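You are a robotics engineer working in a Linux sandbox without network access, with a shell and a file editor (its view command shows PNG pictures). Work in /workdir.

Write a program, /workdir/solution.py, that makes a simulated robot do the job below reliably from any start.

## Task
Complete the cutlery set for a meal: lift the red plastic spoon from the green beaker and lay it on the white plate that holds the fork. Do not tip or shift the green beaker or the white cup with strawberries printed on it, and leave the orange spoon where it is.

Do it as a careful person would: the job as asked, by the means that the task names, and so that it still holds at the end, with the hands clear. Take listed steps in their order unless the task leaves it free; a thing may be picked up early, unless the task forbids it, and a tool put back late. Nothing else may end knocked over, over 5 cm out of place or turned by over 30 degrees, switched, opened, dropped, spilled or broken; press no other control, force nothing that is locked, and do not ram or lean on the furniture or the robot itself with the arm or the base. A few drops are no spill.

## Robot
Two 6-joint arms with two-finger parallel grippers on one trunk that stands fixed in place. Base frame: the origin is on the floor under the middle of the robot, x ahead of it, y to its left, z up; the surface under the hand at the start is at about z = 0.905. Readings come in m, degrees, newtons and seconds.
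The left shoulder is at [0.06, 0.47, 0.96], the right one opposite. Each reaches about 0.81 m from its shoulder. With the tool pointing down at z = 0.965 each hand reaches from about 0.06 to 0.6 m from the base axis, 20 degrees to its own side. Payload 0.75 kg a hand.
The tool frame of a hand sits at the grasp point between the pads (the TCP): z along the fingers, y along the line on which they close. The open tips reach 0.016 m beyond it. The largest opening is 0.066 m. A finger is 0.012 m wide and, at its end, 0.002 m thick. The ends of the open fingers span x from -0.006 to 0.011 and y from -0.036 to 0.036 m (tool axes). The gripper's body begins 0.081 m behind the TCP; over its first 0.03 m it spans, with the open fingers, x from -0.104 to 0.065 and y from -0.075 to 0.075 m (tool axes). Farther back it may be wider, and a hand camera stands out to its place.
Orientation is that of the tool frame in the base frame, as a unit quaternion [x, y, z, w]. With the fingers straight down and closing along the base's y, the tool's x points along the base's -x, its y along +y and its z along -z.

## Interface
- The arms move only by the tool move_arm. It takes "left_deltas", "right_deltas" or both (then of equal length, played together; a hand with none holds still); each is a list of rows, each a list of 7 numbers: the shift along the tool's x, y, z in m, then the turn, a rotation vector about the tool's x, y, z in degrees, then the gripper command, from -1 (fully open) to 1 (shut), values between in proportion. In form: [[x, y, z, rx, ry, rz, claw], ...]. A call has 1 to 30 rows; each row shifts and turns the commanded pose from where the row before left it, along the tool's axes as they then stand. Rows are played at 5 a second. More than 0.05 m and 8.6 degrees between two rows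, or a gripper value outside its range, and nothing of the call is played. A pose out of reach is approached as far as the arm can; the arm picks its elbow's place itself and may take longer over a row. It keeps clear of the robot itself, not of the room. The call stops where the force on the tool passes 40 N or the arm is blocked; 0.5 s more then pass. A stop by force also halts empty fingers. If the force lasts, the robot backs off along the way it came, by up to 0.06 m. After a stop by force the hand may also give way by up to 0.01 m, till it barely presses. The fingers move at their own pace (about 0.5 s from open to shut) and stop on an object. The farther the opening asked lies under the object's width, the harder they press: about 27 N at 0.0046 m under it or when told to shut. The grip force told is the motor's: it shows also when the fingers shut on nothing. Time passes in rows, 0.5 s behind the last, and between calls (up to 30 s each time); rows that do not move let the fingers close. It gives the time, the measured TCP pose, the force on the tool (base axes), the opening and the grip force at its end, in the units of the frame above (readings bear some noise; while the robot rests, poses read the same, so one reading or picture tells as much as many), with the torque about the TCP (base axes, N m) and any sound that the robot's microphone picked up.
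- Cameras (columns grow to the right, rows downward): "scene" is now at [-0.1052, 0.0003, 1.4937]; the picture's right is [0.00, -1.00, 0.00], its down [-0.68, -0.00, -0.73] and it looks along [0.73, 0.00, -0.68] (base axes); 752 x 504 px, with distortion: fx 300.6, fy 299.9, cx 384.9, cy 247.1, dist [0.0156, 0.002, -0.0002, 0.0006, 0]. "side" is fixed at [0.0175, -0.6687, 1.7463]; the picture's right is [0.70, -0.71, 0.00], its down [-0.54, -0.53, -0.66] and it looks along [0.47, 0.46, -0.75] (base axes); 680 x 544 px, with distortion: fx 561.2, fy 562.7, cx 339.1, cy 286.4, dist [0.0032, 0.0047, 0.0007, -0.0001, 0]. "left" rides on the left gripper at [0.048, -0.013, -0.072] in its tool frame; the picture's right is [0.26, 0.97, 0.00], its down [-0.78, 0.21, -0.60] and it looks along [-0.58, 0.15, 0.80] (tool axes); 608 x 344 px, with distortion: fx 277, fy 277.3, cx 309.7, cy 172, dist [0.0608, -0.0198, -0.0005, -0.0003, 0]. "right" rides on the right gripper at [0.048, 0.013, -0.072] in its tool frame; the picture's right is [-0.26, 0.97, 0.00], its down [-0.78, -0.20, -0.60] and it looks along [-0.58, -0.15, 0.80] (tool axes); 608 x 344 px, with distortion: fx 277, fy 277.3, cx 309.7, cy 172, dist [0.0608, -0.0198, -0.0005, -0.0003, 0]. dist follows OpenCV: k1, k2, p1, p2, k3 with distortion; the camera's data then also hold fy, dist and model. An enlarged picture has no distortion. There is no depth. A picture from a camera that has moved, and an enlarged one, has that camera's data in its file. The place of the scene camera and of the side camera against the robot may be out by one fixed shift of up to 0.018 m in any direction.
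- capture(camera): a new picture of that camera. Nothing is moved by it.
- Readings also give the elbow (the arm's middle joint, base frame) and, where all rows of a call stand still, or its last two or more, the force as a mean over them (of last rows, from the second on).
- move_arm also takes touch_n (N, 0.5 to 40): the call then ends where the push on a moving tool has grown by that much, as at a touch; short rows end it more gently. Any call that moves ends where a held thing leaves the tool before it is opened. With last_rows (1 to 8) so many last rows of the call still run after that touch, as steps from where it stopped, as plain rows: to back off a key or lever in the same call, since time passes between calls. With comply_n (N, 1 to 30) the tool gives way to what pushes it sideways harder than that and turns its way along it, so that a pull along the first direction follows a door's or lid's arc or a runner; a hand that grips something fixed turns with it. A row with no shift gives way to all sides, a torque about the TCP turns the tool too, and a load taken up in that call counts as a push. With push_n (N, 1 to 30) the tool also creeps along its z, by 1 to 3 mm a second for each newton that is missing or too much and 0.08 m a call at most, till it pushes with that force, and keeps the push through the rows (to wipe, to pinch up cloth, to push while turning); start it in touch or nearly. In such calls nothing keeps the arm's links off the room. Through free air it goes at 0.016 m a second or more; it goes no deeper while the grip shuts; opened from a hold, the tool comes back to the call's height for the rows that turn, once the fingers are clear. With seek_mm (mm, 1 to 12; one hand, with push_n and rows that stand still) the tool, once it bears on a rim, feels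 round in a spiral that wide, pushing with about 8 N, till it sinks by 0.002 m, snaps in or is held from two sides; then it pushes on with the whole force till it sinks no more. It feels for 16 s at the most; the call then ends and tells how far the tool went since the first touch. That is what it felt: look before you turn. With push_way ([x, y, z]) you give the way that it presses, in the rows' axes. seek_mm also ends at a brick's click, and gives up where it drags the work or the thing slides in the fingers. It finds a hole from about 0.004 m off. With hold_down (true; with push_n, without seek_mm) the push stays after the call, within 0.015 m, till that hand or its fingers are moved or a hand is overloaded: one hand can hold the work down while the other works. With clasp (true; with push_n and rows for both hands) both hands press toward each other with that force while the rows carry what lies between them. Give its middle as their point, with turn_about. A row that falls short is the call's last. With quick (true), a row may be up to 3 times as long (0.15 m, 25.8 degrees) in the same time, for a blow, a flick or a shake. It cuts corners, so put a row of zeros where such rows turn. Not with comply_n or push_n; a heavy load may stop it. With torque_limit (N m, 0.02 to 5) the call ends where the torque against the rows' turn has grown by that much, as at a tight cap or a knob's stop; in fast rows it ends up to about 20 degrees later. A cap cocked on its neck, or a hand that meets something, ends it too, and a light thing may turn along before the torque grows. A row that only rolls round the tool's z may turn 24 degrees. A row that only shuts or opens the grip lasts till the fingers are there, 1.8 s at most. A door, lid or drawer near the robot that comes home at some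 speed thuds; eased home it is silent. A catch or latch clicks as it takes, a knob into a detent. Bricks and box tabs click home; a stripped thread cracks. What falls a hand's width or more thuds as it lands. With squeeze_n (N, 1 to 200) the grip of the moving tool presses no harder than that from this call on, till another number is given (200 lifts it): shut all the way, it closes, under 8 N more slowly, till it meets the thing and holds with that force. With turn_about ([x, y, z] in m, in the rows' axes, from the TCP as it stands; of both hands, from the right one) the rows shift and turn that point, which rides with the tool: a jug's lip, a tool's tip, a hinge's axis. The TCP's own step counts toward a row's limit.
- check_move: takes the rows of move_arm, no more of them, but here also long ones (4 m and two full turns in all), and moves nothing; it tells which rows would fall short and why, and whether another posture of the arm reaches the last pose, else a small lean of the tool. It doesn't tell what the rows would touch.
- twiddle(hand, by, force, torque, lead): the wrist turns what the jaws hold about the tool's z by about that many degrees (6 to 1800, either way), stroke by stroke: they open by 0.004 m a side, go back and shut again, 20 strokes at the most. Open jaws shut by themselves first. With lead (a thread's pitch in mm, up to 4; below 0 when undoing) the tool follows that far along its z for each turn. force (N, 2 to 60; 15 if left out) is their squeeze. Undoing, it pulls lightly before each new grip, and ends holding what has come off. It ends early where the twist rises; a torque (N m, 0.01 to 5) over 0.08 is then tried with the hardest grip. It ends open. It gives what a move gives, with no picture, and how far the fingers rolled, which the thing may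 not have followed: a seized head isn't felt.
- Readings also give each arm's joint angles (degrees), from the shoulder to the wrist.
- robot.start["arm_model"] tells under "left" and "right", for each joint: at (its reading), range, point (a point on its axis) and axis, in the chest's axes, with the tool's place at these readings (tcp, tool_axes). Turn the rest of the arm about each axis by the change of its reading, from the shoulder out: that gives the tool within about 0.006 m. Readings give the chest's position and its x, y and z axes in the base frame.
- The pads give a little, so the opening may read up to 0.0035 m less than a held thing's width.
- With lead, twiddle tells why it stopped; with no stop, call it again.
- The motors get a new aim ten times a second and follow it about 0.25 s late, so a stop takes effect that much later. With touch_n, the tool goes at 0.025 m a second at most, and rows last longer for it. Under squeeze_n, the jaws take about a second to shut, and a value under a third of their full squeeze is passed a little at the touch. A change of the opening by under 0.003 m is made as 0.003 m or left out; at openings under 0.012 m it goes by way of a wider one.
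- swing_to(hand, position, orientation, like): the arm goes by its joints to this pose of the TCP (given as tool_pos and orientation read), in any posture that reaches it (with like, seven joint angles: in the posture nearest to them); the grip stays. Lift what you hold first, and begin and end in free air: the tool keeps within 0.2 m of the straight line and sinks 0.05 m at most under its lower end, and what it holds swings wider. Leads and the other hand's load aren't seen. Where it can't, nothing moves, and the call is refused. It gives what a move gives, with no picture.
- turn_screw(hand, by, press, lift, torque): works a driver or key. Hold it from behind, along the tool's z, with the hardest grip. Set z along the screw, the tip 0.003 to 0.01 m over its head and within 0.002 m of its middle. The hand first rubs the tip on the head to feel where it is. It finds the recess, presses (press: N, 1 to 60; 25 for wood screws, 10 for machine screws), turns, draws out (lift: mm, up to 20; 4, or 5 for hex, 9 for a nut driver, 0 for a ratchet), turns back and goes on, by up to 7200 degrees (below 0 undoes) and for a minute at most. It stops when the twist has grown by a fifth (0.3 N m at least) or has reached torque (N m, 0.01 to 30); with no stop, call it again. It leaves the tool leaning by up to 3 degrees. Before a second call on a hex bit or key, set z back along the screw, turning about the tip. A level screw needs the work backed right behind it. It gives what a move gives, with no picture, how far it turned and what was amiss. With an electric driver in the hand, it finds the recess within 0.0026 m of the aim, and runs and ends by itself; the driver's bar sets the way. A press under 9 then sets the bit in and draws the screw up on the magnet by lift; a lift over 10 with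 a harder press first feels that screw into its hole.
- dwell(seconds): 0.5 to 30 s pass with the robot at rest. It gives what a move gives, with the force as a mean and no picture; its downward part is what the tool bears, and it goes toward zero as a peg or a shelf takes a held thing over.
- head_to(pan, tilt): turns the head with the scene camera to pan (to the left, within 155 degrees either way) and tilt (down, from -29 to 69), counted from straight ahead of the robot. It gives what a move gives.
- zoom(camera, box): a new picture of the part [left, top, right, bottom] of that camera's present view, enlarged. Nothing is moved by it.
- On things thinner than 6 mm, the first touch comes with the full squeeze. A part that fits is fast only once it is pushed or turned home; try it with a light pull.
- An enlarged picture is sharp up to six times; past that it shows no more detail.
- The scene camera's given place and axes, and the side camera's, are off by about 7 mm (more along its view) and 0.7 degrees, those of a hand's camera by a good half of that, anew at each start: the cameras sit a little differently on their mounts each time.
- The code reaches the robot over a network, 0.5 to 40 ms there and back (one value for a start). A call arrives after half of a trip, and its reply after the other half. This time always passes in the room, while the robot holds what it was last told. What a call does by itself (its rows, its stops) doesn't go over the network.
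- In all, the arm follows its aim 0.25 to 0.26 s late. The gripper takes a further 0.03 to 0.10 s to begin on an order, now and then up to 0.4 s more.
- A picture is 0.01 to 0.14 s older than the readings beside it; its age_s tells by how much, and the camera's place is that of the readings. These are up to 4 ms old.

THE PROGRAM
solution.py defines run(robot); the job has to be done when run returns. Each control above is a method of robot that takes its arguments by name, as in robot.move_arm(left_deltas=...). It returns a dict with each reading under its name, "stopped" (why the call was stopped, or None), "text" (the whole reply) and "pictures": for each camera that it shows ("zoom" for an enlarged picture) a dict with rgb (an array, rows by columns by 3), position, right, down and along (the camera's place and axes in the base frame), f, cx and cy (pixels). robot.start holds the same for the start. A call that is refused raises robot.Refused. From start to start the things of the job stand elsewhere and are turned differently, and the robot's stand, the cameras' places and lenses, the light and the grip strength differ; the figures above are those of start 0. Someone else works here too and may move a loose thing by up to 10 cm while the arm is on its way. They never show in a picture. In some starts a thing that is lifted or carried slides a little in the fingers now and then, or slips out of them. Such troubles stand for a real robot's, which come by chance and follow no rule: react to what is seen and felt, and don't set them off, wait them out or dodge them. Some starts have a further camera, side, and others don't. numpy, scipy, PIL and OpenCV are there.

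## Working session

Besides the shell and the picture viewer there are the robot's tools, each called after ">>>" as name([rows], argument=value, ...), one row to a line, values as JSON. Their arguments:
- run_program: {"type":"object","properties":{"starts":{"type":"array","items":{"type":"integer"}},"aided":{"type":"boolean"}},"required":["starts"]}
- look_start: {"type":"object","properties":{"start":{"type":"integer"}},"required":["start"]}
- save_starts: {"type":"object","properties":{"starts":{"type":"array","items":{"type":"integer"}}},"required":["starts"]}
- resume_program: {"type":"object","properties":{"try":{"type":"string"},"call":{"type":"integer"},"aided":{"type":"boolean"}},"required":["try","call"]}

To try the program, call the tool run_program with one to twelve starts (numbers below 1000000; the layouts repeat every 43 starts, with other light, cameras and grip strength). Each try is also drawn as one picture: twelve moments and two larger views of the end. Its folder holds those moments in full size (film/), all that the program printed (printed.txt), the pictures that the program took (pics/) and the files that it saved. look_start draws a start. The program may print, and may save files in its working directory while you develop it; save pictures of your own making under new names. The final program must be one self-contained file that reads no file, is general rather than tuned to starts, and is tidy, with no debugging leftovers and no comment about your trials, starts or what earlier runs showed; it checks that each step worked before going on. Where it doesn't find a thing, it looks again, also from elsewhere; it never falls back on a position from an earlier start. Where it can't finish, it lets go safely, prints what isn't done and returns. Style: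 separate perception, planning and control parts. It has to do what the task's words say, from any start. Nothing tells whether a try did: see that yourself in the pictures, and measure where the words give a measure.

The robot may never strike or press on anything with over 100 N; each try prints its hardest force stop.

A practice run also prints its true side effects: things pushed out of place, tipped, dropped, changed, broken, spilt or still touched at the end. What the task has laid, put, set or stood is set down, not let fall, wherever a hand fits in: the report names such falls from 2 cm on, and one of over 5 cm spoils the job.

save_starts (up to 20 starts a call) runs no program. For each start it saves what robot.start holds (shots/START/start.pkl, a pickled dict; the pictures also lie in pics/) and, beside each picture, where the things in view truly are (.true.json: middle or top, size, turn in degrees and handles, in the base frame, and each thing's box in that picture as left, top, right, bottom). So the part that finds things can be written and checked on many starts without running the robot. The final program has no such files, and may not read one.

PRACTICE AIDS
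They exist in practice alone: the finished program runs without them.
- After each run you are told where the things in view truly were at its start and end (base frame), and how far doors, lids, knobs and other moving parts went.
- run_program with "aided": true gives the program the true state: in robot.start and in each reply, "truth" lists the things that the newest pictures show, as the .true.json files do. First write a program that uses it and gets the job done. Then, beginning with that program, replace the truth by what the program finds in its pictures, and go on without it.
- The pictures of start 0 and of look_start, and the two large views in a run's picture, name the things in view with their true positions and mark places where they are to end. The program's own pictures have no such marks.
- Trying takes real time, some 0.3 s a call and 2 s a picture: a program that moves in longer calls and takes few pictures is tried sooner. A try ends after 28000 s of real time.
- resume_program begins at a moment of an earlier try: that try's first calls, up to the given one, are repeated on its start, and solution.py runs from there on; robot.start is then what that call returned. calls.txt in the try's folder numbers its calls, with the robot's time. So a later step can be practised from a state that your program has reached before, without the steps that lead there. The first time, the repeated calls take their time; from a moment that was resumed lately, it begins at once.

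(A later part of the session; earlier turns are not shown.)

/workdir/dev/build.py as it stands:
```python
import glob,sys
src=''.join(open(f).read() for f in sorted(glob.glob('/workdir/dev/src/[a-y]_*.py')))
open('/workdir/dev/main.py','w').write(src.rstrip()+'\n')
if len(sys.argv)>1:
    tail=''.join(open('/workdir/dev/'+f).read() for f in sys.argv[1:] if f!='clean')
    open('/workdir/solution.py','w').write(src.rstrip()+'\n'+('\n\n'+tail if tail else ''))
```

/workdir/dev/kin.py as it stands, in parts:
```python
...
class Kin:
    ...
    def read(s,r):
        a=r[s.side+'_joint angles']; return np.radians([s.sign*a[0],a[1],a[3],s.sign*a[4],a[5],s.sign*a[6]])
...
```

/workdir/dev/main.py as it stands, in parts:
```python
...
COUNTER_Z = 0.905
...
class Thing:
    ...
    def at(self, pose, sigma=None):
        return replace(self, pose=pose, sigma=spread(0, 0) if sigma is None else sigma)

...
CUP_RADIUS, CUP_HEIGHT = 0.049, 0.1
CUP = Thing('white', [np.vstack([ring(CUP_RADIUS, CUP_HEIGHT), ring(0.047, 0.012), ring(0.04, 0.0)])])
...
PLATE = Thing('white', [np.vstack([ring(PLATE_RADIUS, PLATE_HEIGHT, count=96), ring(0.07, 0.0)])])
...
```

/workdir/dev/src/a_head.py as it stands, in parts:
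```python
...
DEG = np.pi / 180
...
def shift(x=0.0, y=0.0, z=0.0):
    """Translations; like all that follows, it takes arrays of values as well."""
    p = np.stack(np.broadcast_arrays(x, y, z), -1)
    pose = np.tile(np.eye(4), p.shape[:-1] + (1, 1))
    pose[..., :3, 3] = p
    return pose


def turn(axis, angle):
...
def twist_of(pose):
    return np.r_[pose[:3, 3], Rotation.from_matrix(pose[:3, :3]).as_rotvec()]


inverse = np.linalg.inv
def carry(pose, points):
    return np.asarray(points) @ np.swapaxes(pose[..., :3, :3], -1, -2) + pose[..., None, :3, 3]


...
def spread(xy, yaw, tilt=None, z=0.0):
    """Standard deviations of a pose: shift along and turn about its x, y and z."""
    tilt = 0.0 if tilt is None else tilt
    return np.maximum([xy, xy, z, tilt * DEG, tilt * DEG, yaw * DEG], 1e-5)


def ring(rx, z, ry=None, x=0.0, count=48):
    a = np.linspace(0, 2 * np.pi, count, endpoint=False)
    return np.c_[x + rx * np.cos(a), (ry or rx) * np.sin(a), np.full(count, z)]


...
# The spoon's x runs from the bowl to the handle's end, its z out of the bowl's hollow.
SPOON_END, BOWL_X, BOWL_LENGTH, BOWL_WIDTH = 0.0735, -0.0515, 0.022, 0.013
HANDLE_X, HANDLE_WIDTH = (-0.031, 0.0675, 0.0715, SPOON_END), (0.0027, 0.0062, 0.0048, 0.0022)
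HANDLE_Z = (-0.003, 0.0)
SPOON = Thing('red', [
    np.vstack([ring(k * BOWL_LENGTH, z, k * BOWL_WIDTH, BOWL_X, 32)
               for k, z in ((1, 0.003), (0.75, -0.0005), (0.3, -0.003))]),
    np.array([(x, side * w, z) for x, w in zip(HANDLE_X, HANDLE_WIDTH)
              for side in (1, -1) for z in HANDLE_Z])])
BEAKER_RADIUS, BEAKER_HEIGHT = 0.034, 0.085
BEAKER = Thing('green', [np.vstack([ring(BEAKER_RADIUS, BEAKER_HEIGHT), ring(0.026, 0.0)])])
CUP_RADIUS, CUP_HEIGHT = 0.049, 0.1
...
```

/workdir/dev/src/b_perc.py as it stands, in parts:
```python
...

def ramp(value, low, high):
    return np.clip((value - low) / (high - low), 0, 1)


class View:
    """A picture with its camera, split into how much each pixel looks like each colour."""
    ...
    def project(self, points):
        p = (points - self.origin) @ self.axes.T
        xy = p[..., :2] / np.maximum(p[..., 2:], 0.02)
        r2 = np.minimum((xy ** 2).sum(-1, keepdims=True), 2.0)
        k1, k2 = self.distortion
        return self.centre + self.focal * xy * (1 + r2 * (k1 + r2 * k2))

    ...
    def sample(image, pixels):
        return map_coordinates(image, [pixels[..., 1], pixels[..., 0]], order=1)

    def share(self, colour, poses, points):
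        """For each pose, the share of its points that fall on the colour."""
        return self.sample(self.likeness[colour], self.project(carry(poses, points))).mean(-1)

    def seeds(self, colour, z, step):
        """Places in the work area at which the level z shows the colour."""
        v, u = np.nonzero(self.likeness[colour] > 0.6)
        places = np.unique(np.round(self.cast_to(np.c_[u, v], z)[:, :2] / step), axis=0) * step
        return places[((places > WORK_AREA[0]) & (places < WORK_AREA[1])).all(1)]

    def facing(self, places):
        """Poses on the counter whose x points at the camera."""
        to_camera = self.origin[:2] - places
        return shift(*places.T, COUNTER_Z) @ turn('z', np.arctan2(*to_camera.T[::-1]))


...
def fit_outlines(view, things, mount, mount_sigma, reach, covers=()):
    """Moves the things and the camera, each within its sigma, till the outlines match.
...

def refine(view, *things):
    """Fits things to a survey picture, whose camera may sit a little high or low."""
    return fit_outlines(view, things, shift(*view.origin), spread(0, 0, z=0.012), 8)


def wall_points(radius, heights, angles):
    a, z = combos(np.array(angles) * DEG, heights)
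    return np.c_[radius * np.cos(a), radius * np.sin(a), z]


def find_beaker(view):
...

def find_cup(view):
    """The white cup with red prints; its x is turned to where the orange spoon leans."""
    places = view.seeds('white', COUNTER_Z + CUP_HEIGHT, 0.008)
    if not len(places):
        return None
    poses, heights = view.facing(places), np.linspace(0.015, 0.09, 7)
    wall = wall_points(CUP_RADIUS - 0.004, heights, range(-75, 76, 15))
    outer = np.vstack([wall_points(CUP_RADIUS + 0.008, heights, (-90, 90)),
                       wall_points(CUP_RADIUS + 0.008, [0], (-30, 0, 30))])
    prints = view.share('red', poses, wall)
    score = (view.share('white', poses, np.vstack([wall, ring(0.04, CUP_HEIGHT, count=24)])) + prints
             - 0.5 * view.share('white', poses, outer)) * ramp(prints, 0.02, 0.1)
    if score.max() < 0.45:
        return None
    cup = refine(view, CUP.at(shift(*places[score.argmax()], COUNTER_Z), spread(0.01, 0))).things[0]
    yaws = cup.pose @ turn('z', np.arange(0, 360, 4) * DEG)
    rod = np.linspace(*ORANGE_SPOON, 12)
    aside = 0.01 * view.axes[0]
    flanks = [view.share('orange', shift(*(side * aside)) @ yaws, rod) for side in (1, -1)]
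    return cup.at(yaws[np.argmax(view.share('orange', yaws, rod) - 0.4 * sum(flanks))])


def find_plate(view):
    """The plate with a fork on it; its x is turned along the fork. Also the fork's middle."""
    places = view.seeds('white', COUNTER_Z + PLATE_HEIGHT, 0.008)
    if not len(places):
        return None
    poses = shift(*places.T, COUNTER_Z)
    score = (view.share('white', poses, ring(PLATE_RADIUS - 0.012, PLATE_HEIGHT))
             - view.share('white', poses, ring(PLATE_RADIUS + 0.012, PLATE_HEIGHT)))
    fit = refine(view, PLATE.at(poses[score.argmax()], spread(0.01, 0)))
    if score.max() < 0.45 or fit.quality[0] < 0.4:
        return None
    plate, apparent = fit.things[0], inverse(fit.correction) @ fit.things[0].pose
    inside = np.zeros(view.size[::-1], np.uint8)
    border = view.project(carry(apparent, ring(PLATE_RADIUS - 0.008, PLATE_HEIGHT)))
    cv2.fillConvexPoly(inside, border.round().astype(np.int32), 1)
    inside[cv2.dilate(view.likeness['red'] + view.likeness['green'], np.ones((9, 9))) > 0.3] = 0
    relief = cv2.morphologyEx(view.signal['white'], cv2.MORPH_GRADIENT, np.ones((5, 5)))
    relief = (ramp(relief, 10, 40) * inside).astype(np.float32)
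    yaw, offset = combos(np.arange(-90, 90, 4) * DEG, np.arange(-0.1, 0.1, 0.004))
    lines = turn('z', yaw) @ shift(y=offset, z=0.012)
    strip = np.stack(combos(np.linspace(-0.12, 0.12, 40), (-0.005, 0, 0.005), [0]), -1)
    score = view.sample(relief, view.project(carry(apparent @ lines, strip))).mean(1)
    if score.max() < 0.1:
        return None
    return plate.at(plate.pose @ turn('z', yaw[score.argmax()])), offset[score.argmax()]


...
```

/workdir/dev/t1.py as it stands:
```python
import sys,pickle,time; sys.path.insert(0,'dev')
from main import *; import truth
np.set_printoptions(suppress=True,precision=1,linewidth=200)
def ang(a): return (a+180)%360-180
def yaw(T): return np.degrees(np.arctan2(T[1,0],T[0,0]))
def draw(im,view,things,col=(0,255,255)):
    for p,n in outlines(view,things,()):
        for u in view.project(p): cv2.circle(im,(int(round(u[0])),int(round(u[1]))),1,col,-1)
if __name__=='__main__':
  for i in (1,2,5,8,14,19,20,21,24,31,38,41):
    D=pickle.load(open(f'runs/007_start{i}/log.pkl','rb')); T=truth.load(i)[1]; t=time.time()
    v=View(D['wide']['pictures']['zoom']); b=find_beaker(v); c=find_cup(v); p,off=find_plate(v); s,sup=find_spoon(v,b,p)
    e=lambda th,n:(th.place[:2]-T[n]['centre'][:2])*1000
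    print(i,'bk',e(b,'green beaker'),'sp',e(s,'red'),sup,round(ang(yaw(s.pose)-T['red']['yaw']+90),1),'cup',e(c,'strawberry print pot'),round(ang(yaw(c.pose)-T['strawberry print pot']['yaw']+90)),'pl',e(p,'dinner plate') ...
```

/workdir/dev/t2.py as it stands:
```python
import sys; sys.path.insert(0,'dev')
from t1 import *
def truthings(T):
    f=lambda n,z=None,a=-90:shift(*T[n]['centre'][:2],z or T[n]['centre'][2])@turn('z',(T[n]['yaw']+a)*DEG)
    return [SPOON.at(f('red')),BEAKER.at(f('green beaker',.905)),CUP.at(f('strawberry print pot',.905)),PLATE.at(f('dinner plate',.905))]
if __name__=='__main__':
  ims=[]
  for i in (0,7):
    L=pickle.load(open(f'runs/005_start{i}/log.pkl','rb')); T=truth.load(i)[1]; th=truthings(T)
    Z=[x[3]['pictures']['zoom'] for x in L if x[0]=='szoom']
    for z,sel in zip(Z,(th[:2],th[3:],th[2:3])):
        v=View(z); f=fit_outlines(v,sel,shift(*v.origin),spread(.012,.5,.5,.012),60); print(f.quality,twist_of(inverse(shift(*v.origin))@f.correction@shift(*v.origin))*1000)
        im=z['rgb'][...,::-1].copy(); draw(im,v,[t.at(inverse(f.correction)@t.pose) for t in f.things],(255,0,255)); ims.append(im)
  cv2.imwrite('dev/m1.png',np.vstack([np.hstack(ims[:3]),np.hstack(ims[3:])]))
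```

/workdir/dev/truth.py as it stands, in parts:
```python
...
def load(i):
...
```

View /workdir/dev/m1.png

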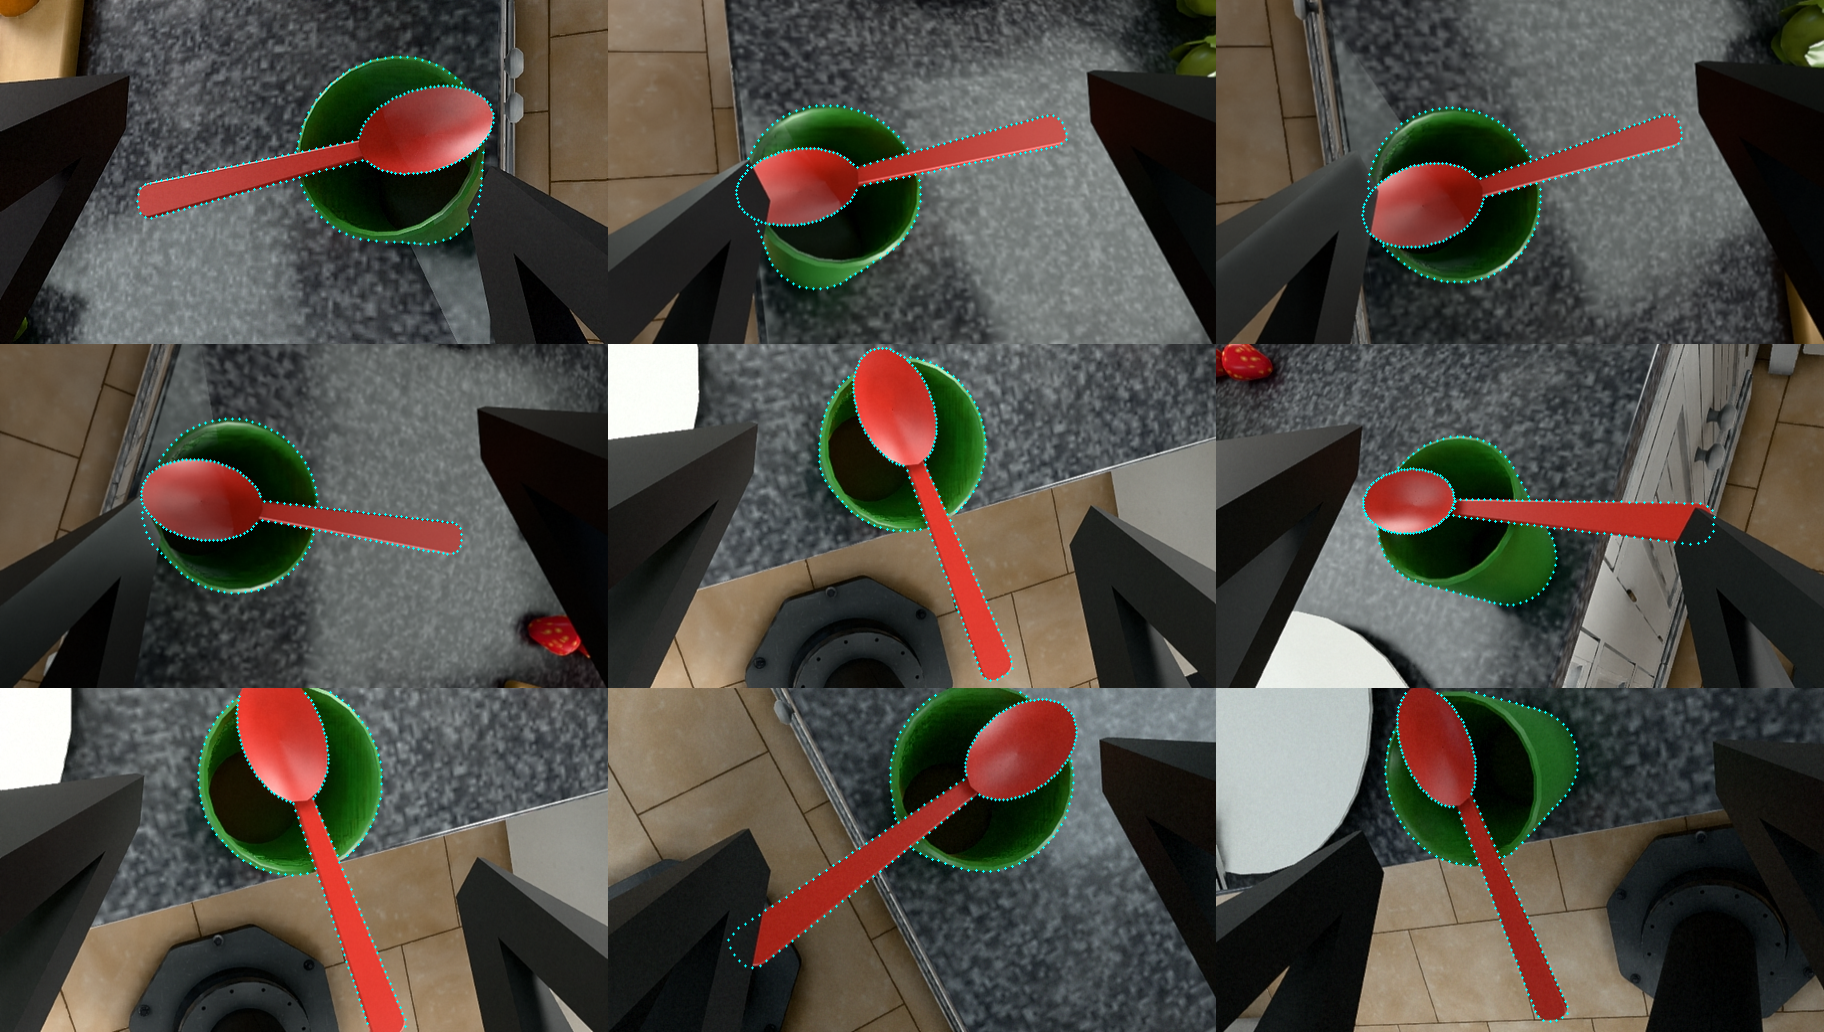

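```bash
cd /workdir; python3 - <<'EOF'
import re
p='dev/src/a_head.py'; s=open(p).read()
s=s.replace("0.0735, -0.0515, 0.022, 0.013","0.073, -0.052, 0.023, 0.015")
s=s.replace("(-0.031, 0.0675, 0.0715, SPOON_END), (0.0027, 0.0062, 0.0048, 0.0022)","(-0.031, 0.0673, 0.0712, SPOON_END), (0.0036, 0.0076, 0.0061, 0.0027)")
s=s.replace("HANDLE_Z = (-0.003, 0.0)","HANDLE_Z = (-0.0013, 0.0002)")
s=s.replace("((1, 0.003), (0.75, -0.0005), (0.3, -0.003))","((1, 0.0047), (0.75, 0.0), (0.3, -0.003))")
s=s.replace("= 0.034, 0.085","= 0.0346, 0.085").replace("ring(0.026, 0.0)","ring(0.0266, 0.0)")
open(p,'w').write(s)
EOF
python3 dev/build.py; cat > dev/t3.py <<'EOF'
import sys; sys.path.insert(0,'dev')
from t2 import *
from scipy.ndimage import label,center_of_mass
ims=[]
for i in (1,2,5,8,14,19,20,21,24,31,38,41):
    D=pickle.load(open(f'runs/007_start{i}/log.pkl','rb')); th=truthings(truth.load(i)[1]); pic=D['wide']['pictures']['zoom']
    v=View(pic); M=shift(*v.origin); zs=[]
    for sel in (th[:2],th[3:],th[:2]+th[3:]):
        f=fit_outlines(v,sel,M,spread(.012,.7,.7,.012),24); tw=twist_of(inverse(M)@f.correction@M); zs.append(tw[2]*1000)
    print(i,np.array(zs),np.array(f.quality)*100,tw[:3]*1000,tw[3:]/DEG)
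    a,z=np.meshgrid(np.arange(-180,180,1.5)*DEG,np.arange(.11,-.005,-.0012)); P=np.stack([.049*np.cos(a),.049*np.sin(a),z],-1)
    u=v.project(carry(inverse(f.correction)@th[2].pose,P)).astype(np.float32); im=cv2.remap(pic['rgb'][...,::-1],u[...,0],u[...,1],cv2.INTER_LINEAR)
    nrm=carry(th[2].pose,P)-th[2].place; im[(nrm[...,:2]*(v.origin-carry(th[2].pose,P))[...,:2]).sum(-1)<0]=0
    ims.append(im)
    r=v.sample(v.likeness['red'],u)*(im.sum(2)>0); lab,n=label(r>.5)
    if i in(2,5,24): print([(round(-180+1.5*c[1]),round(110-1.2*c[0])) for k,c in enumerate(center_of_mass(r,lab,range(1,n+1))) if (lab==k+1).sum()>40])
cv2.imwrite('dev/m1.png',np.vstack([np.hstack(ims[k:k+4]) for k in(0,4,8)]))
EOF
python3 dev/t3.py
```

```text
1 [-5.9 -4.3 -7.3] [ 91.3  98.5 100. ] [ 3.9 -1.5 -7.3] [ 0.7  0.2 -0.5]
2 [-1.8 -0.7 -4.3] [100.   97.   97.4] [ 0.7  2.8 -4.3] [ 0.4 -0.1 -0.3]
[(139, 68), (22, 67), (62, 67), (101, 67), (43, 31), (81, 31), (121, 31), (2, 28)]
5 [-3.8 -5.8 -5.2] [100.  100.   92.5] [-0.3  6.5 -5.2] [-0.1  0.6  0.2]
[(-56, 69), (-17, 70), (-95, 68), (-137, 66), (1, 34), (-75, 32), (-36, 33), (-115, 31)]
8 [-3.3 -3.1 -2.8] [96.  96.8 92.5] [ 1.1  2.6 -2.8] [-0.1  0.3 -0.1]
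14 [-5.5 -5.8 -4. ] [ 94.4 100.   98.8] [ 0.4 -1.4 -4. ] [-0.3  0.9 -0.1]
19 [-3.1 -1.8 -1.4] [ 72.1 100.  100. ] [ 6.3  0.2 -1.4] [ 0.1  0.4 -0.1]
20 [-9.5 -8.1 -6.3] [100.   93.3  88.8] [ 2.3 -4.1 -6.3] [ 0.1  0.9 -0.7]
21 [ -9.6  -9.4 -10.5] [100.   95.3 100. ] [  8.2   0.9 -10.5] [ 0.1  0.6 -0. ]
24 [-7.4 -5.  -4.7] [95.9 89.7 98.8] [ 2.1  8.4 -4.7] [0.1 0.6 0.3]
[(62, 68), (-17, 67), (23, 68), (-58, 65), (81, 31), (3, 31), (42, 31), (-37, 30)]
31 [ -8.8 -10.4 -11.4] [100.   92.   96.2] [  9.8  -6.3 -11.4] [-0.5  0.5 -0.2]
38 [1.4 1.3 0.7] [ 78.6  93.3 100. ] [-1.  -9.6  0.7] [ 0.4 -0.2 -1. ]
41 [-6.3 -4.7 -5.1] [100.  100.   98.8] [ 6.7 -1.4 -5.1] [-0.1  0.2  0.2]
```

View /workdir/dev/m1.png

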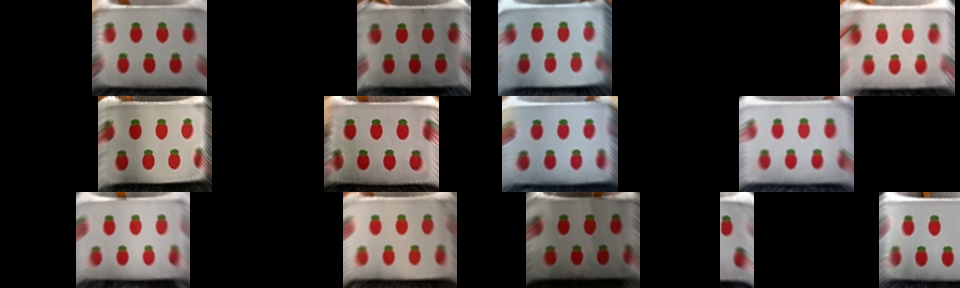

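```bash
cd /workdir; python3 - <<'EOF'
p='dev/src/b_perc.py'; s=open(p).read()
a=s.index("def refine(view"); b=s.index("def wall_points")
s=s[:a]+'''def refine(view, *things, height_sigma=0.002):
    """Fits things to a survey picture, whose camera may sit a little high or low."""
    return fit_outlines(view, things, shift(*view.origin), spread(0, 0, z=height_sigma), 8)


'''+s[b:]
a=s.index("def find_cup(view"); b=s.index("    yaws = cup.pose @")
s=s[:a]+'''def find_cup(view):
    """The white cup, by its two rows of prints; its x points where the orange spoon leans."""
    upper, lower = 0.068, 0.032
    berries = view.facing(view.seeds('red', COUNTER_Z + upper, 0.003))
    if not len(berries):
        return None
    poses = berries[:, None] @ turn('z', np.arange(-20, 21, 4) * DEG) @ shift(-CUP_RADIUS)
    poses, tall = poses.reshape(-1, 4, 4), np.array([-0.005, 0, 0.005])
    prints = np.vstack([wall_points(CUP_RADIUS, upper + tall, (-44, -40, -36, -4, 0, 4, 36, 40, 44)),
                        wall_points(CUP_RADIUS, lower + tall, (-60, -24, -20, -16, 16, 20, 24, 60))])
    gaps = np.vstack([wall_points(CUP_RADIUS, [upper, 0.053, 0.088], (-20, 20)),
                      wall_points(CUP_RADIUS, [lower, 0.05, 0.014], (-40, 0, 40))])
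    score = (view.share('red', poses, prints) - view.share('red', poses, gaps)
             + 0.7 * view.share('white', poses, ring(CUP_RADIUS - 0.002, CUP_HEIGHT))
             - 0.3 * view.share('white', poses, ring(CUP_RADIUS + 0.007, CUP_HEIGHT)))
    if score.max() < 0.85:
        return None
    cup = CUP.at(poses[score.argmax()])
'''+s[b:]
s=s.replace("fit = refine(view, PLATE.at(poses[score.argmax()], spread(0.01, 0)))","fit = refine(view, PLATE.at(poses[score.argmax()], spread(0.01, 0)), height_sigma=0.012)")
s=s.replace("    plate, apparent = fit.things[0], inverse(fit.correction) @ fit.things[0].pose\n","    plate = fit.things[0]\n    view.origin += fit.correction[:3, 3]\n").replace("carry(apparent, ring","carry(plate.pose, ring").replace("carry(apparent @ lines","carry(plate.pose @ lines")
s=s.replace('''"""The plate with a fork on it; its x is turned along the fork. Also the fork's middle."""''','''"""The plate, with its x along the fork on it, and the fork's y.

    The plate's known size also sets the camera's height right for the other searches.
    """''')
s=s.replace("    if score.max() < 0.85:\n","    DBG.append(score.max())\n    if score.max() < 0.85:\n").replace("def ramp(","DBG=[]\ndef ramp(")
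open(p,'w').write(s)
p='dev/t1.py'; s=open(p).read()
s=s.replace("b=find_beaker(v); c=find_cup(v); p,off=find_plate(v);","p,off=find_plate(v); b=find_beaker(v); c=find_cup(v);").replace("for x in (s,b,c,p)])*100","for x in (s,b,p)])*100,round(DBG[-1],2)")
open(p,'w').write(s)
EOF
python3 dev/build.py; python3 dev/t1.py
```

```text
1 bk [5.9 0.9] sp [7.7 1.8] rim 0.5 cup [14.6 -6. ] -10 pl [0.5 2.1] -2 0.04 [91.3 80.  96.2] 1.37 0.9
2 bk [-0.3 -3.4] sp [-0.5 -3.2] rim 0.4 cup [ 1.9 -1.7] 5 pl [-3.9 -3.5] 6 0.048 [99.2 82.5 96.2] 1.54 0.9
5 bk [ 7.  -7.3] sp [ 4.6 -8.1] rim -0.2 cup [ 3.2 -7.6] -2 pl [ 6.5 -7.4] -2 0.04 [100.   95.   88.8] 1.53 0.8
8 bk [ 0.1 -0.1] sp [1.7 0.1] rim -0.0 cup [-2.6  2.9] -4 pl [ 1.5 -0. ] -2 0.04 [94.9 78.8 91.2] 1.49 0.9
14 bk [6.8 6.1] sp [5.2 6.1] rim 0.3 cup [2.9 6.9] -4 pl [8.  5.9] -2 0.04 [94.4 95.  95. ] 1.54 0.8
19 bk [-4.2  0.2] sp [-6.5  1.3] rim 0.0 cup [-7.6 -0.7] 0 pl [-4.6 -0.4] -2 0.04 [70.6 93.8 96.2] 1.54 0.8
20 bk [12.3 12.1] sp [13.7 11.5] rim 0.3 cup [13.8  9.7] 4 pl [ 8.7 11.3] 2 0.044 [100.  90.  85.] 1.49 0.9
21 bk [ 1.3 -1.7] sp [ 1.6 -1.1] rim -0.0 cup [-0.4 -1.5] 5 pl [-0.  -0.6] -2 0.04 [100.   77.5  95. ] 1.52 0.9
24 bk [  4.1 -12.3] sp [  3.5 -13.9] rim 0.7 cup [ 1.3 -8.7] 2 pl [  5.4 -11.9] -2 0.04 [97.9 76.2 95. ] 1.49 0.9
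31 bk [-5.7 13.8] sp [-6.1 13. ] rim 0.3 cup [-8.2 14.1] -8 pl [-4.1 14.2] -2 0.04 [100.   87.5  91.2] 1.49 0.8
38 bk [ 1.9 17.3] sp [ 3.1 19.4] rim 1.5 cup [ 7.  16.2] 2 pl [-3.3 17.1] 6 0.052 [78.6 85.  98.8] 1.48 0.7
41 bk [-7.2  0.9] sp [-7.1  0.7] rim -0.8 cup [-8.3  2.2] 0 pl [-4.2  0.2] -2 0.04 [100.   95.   96.2] 1.44 0.9
```

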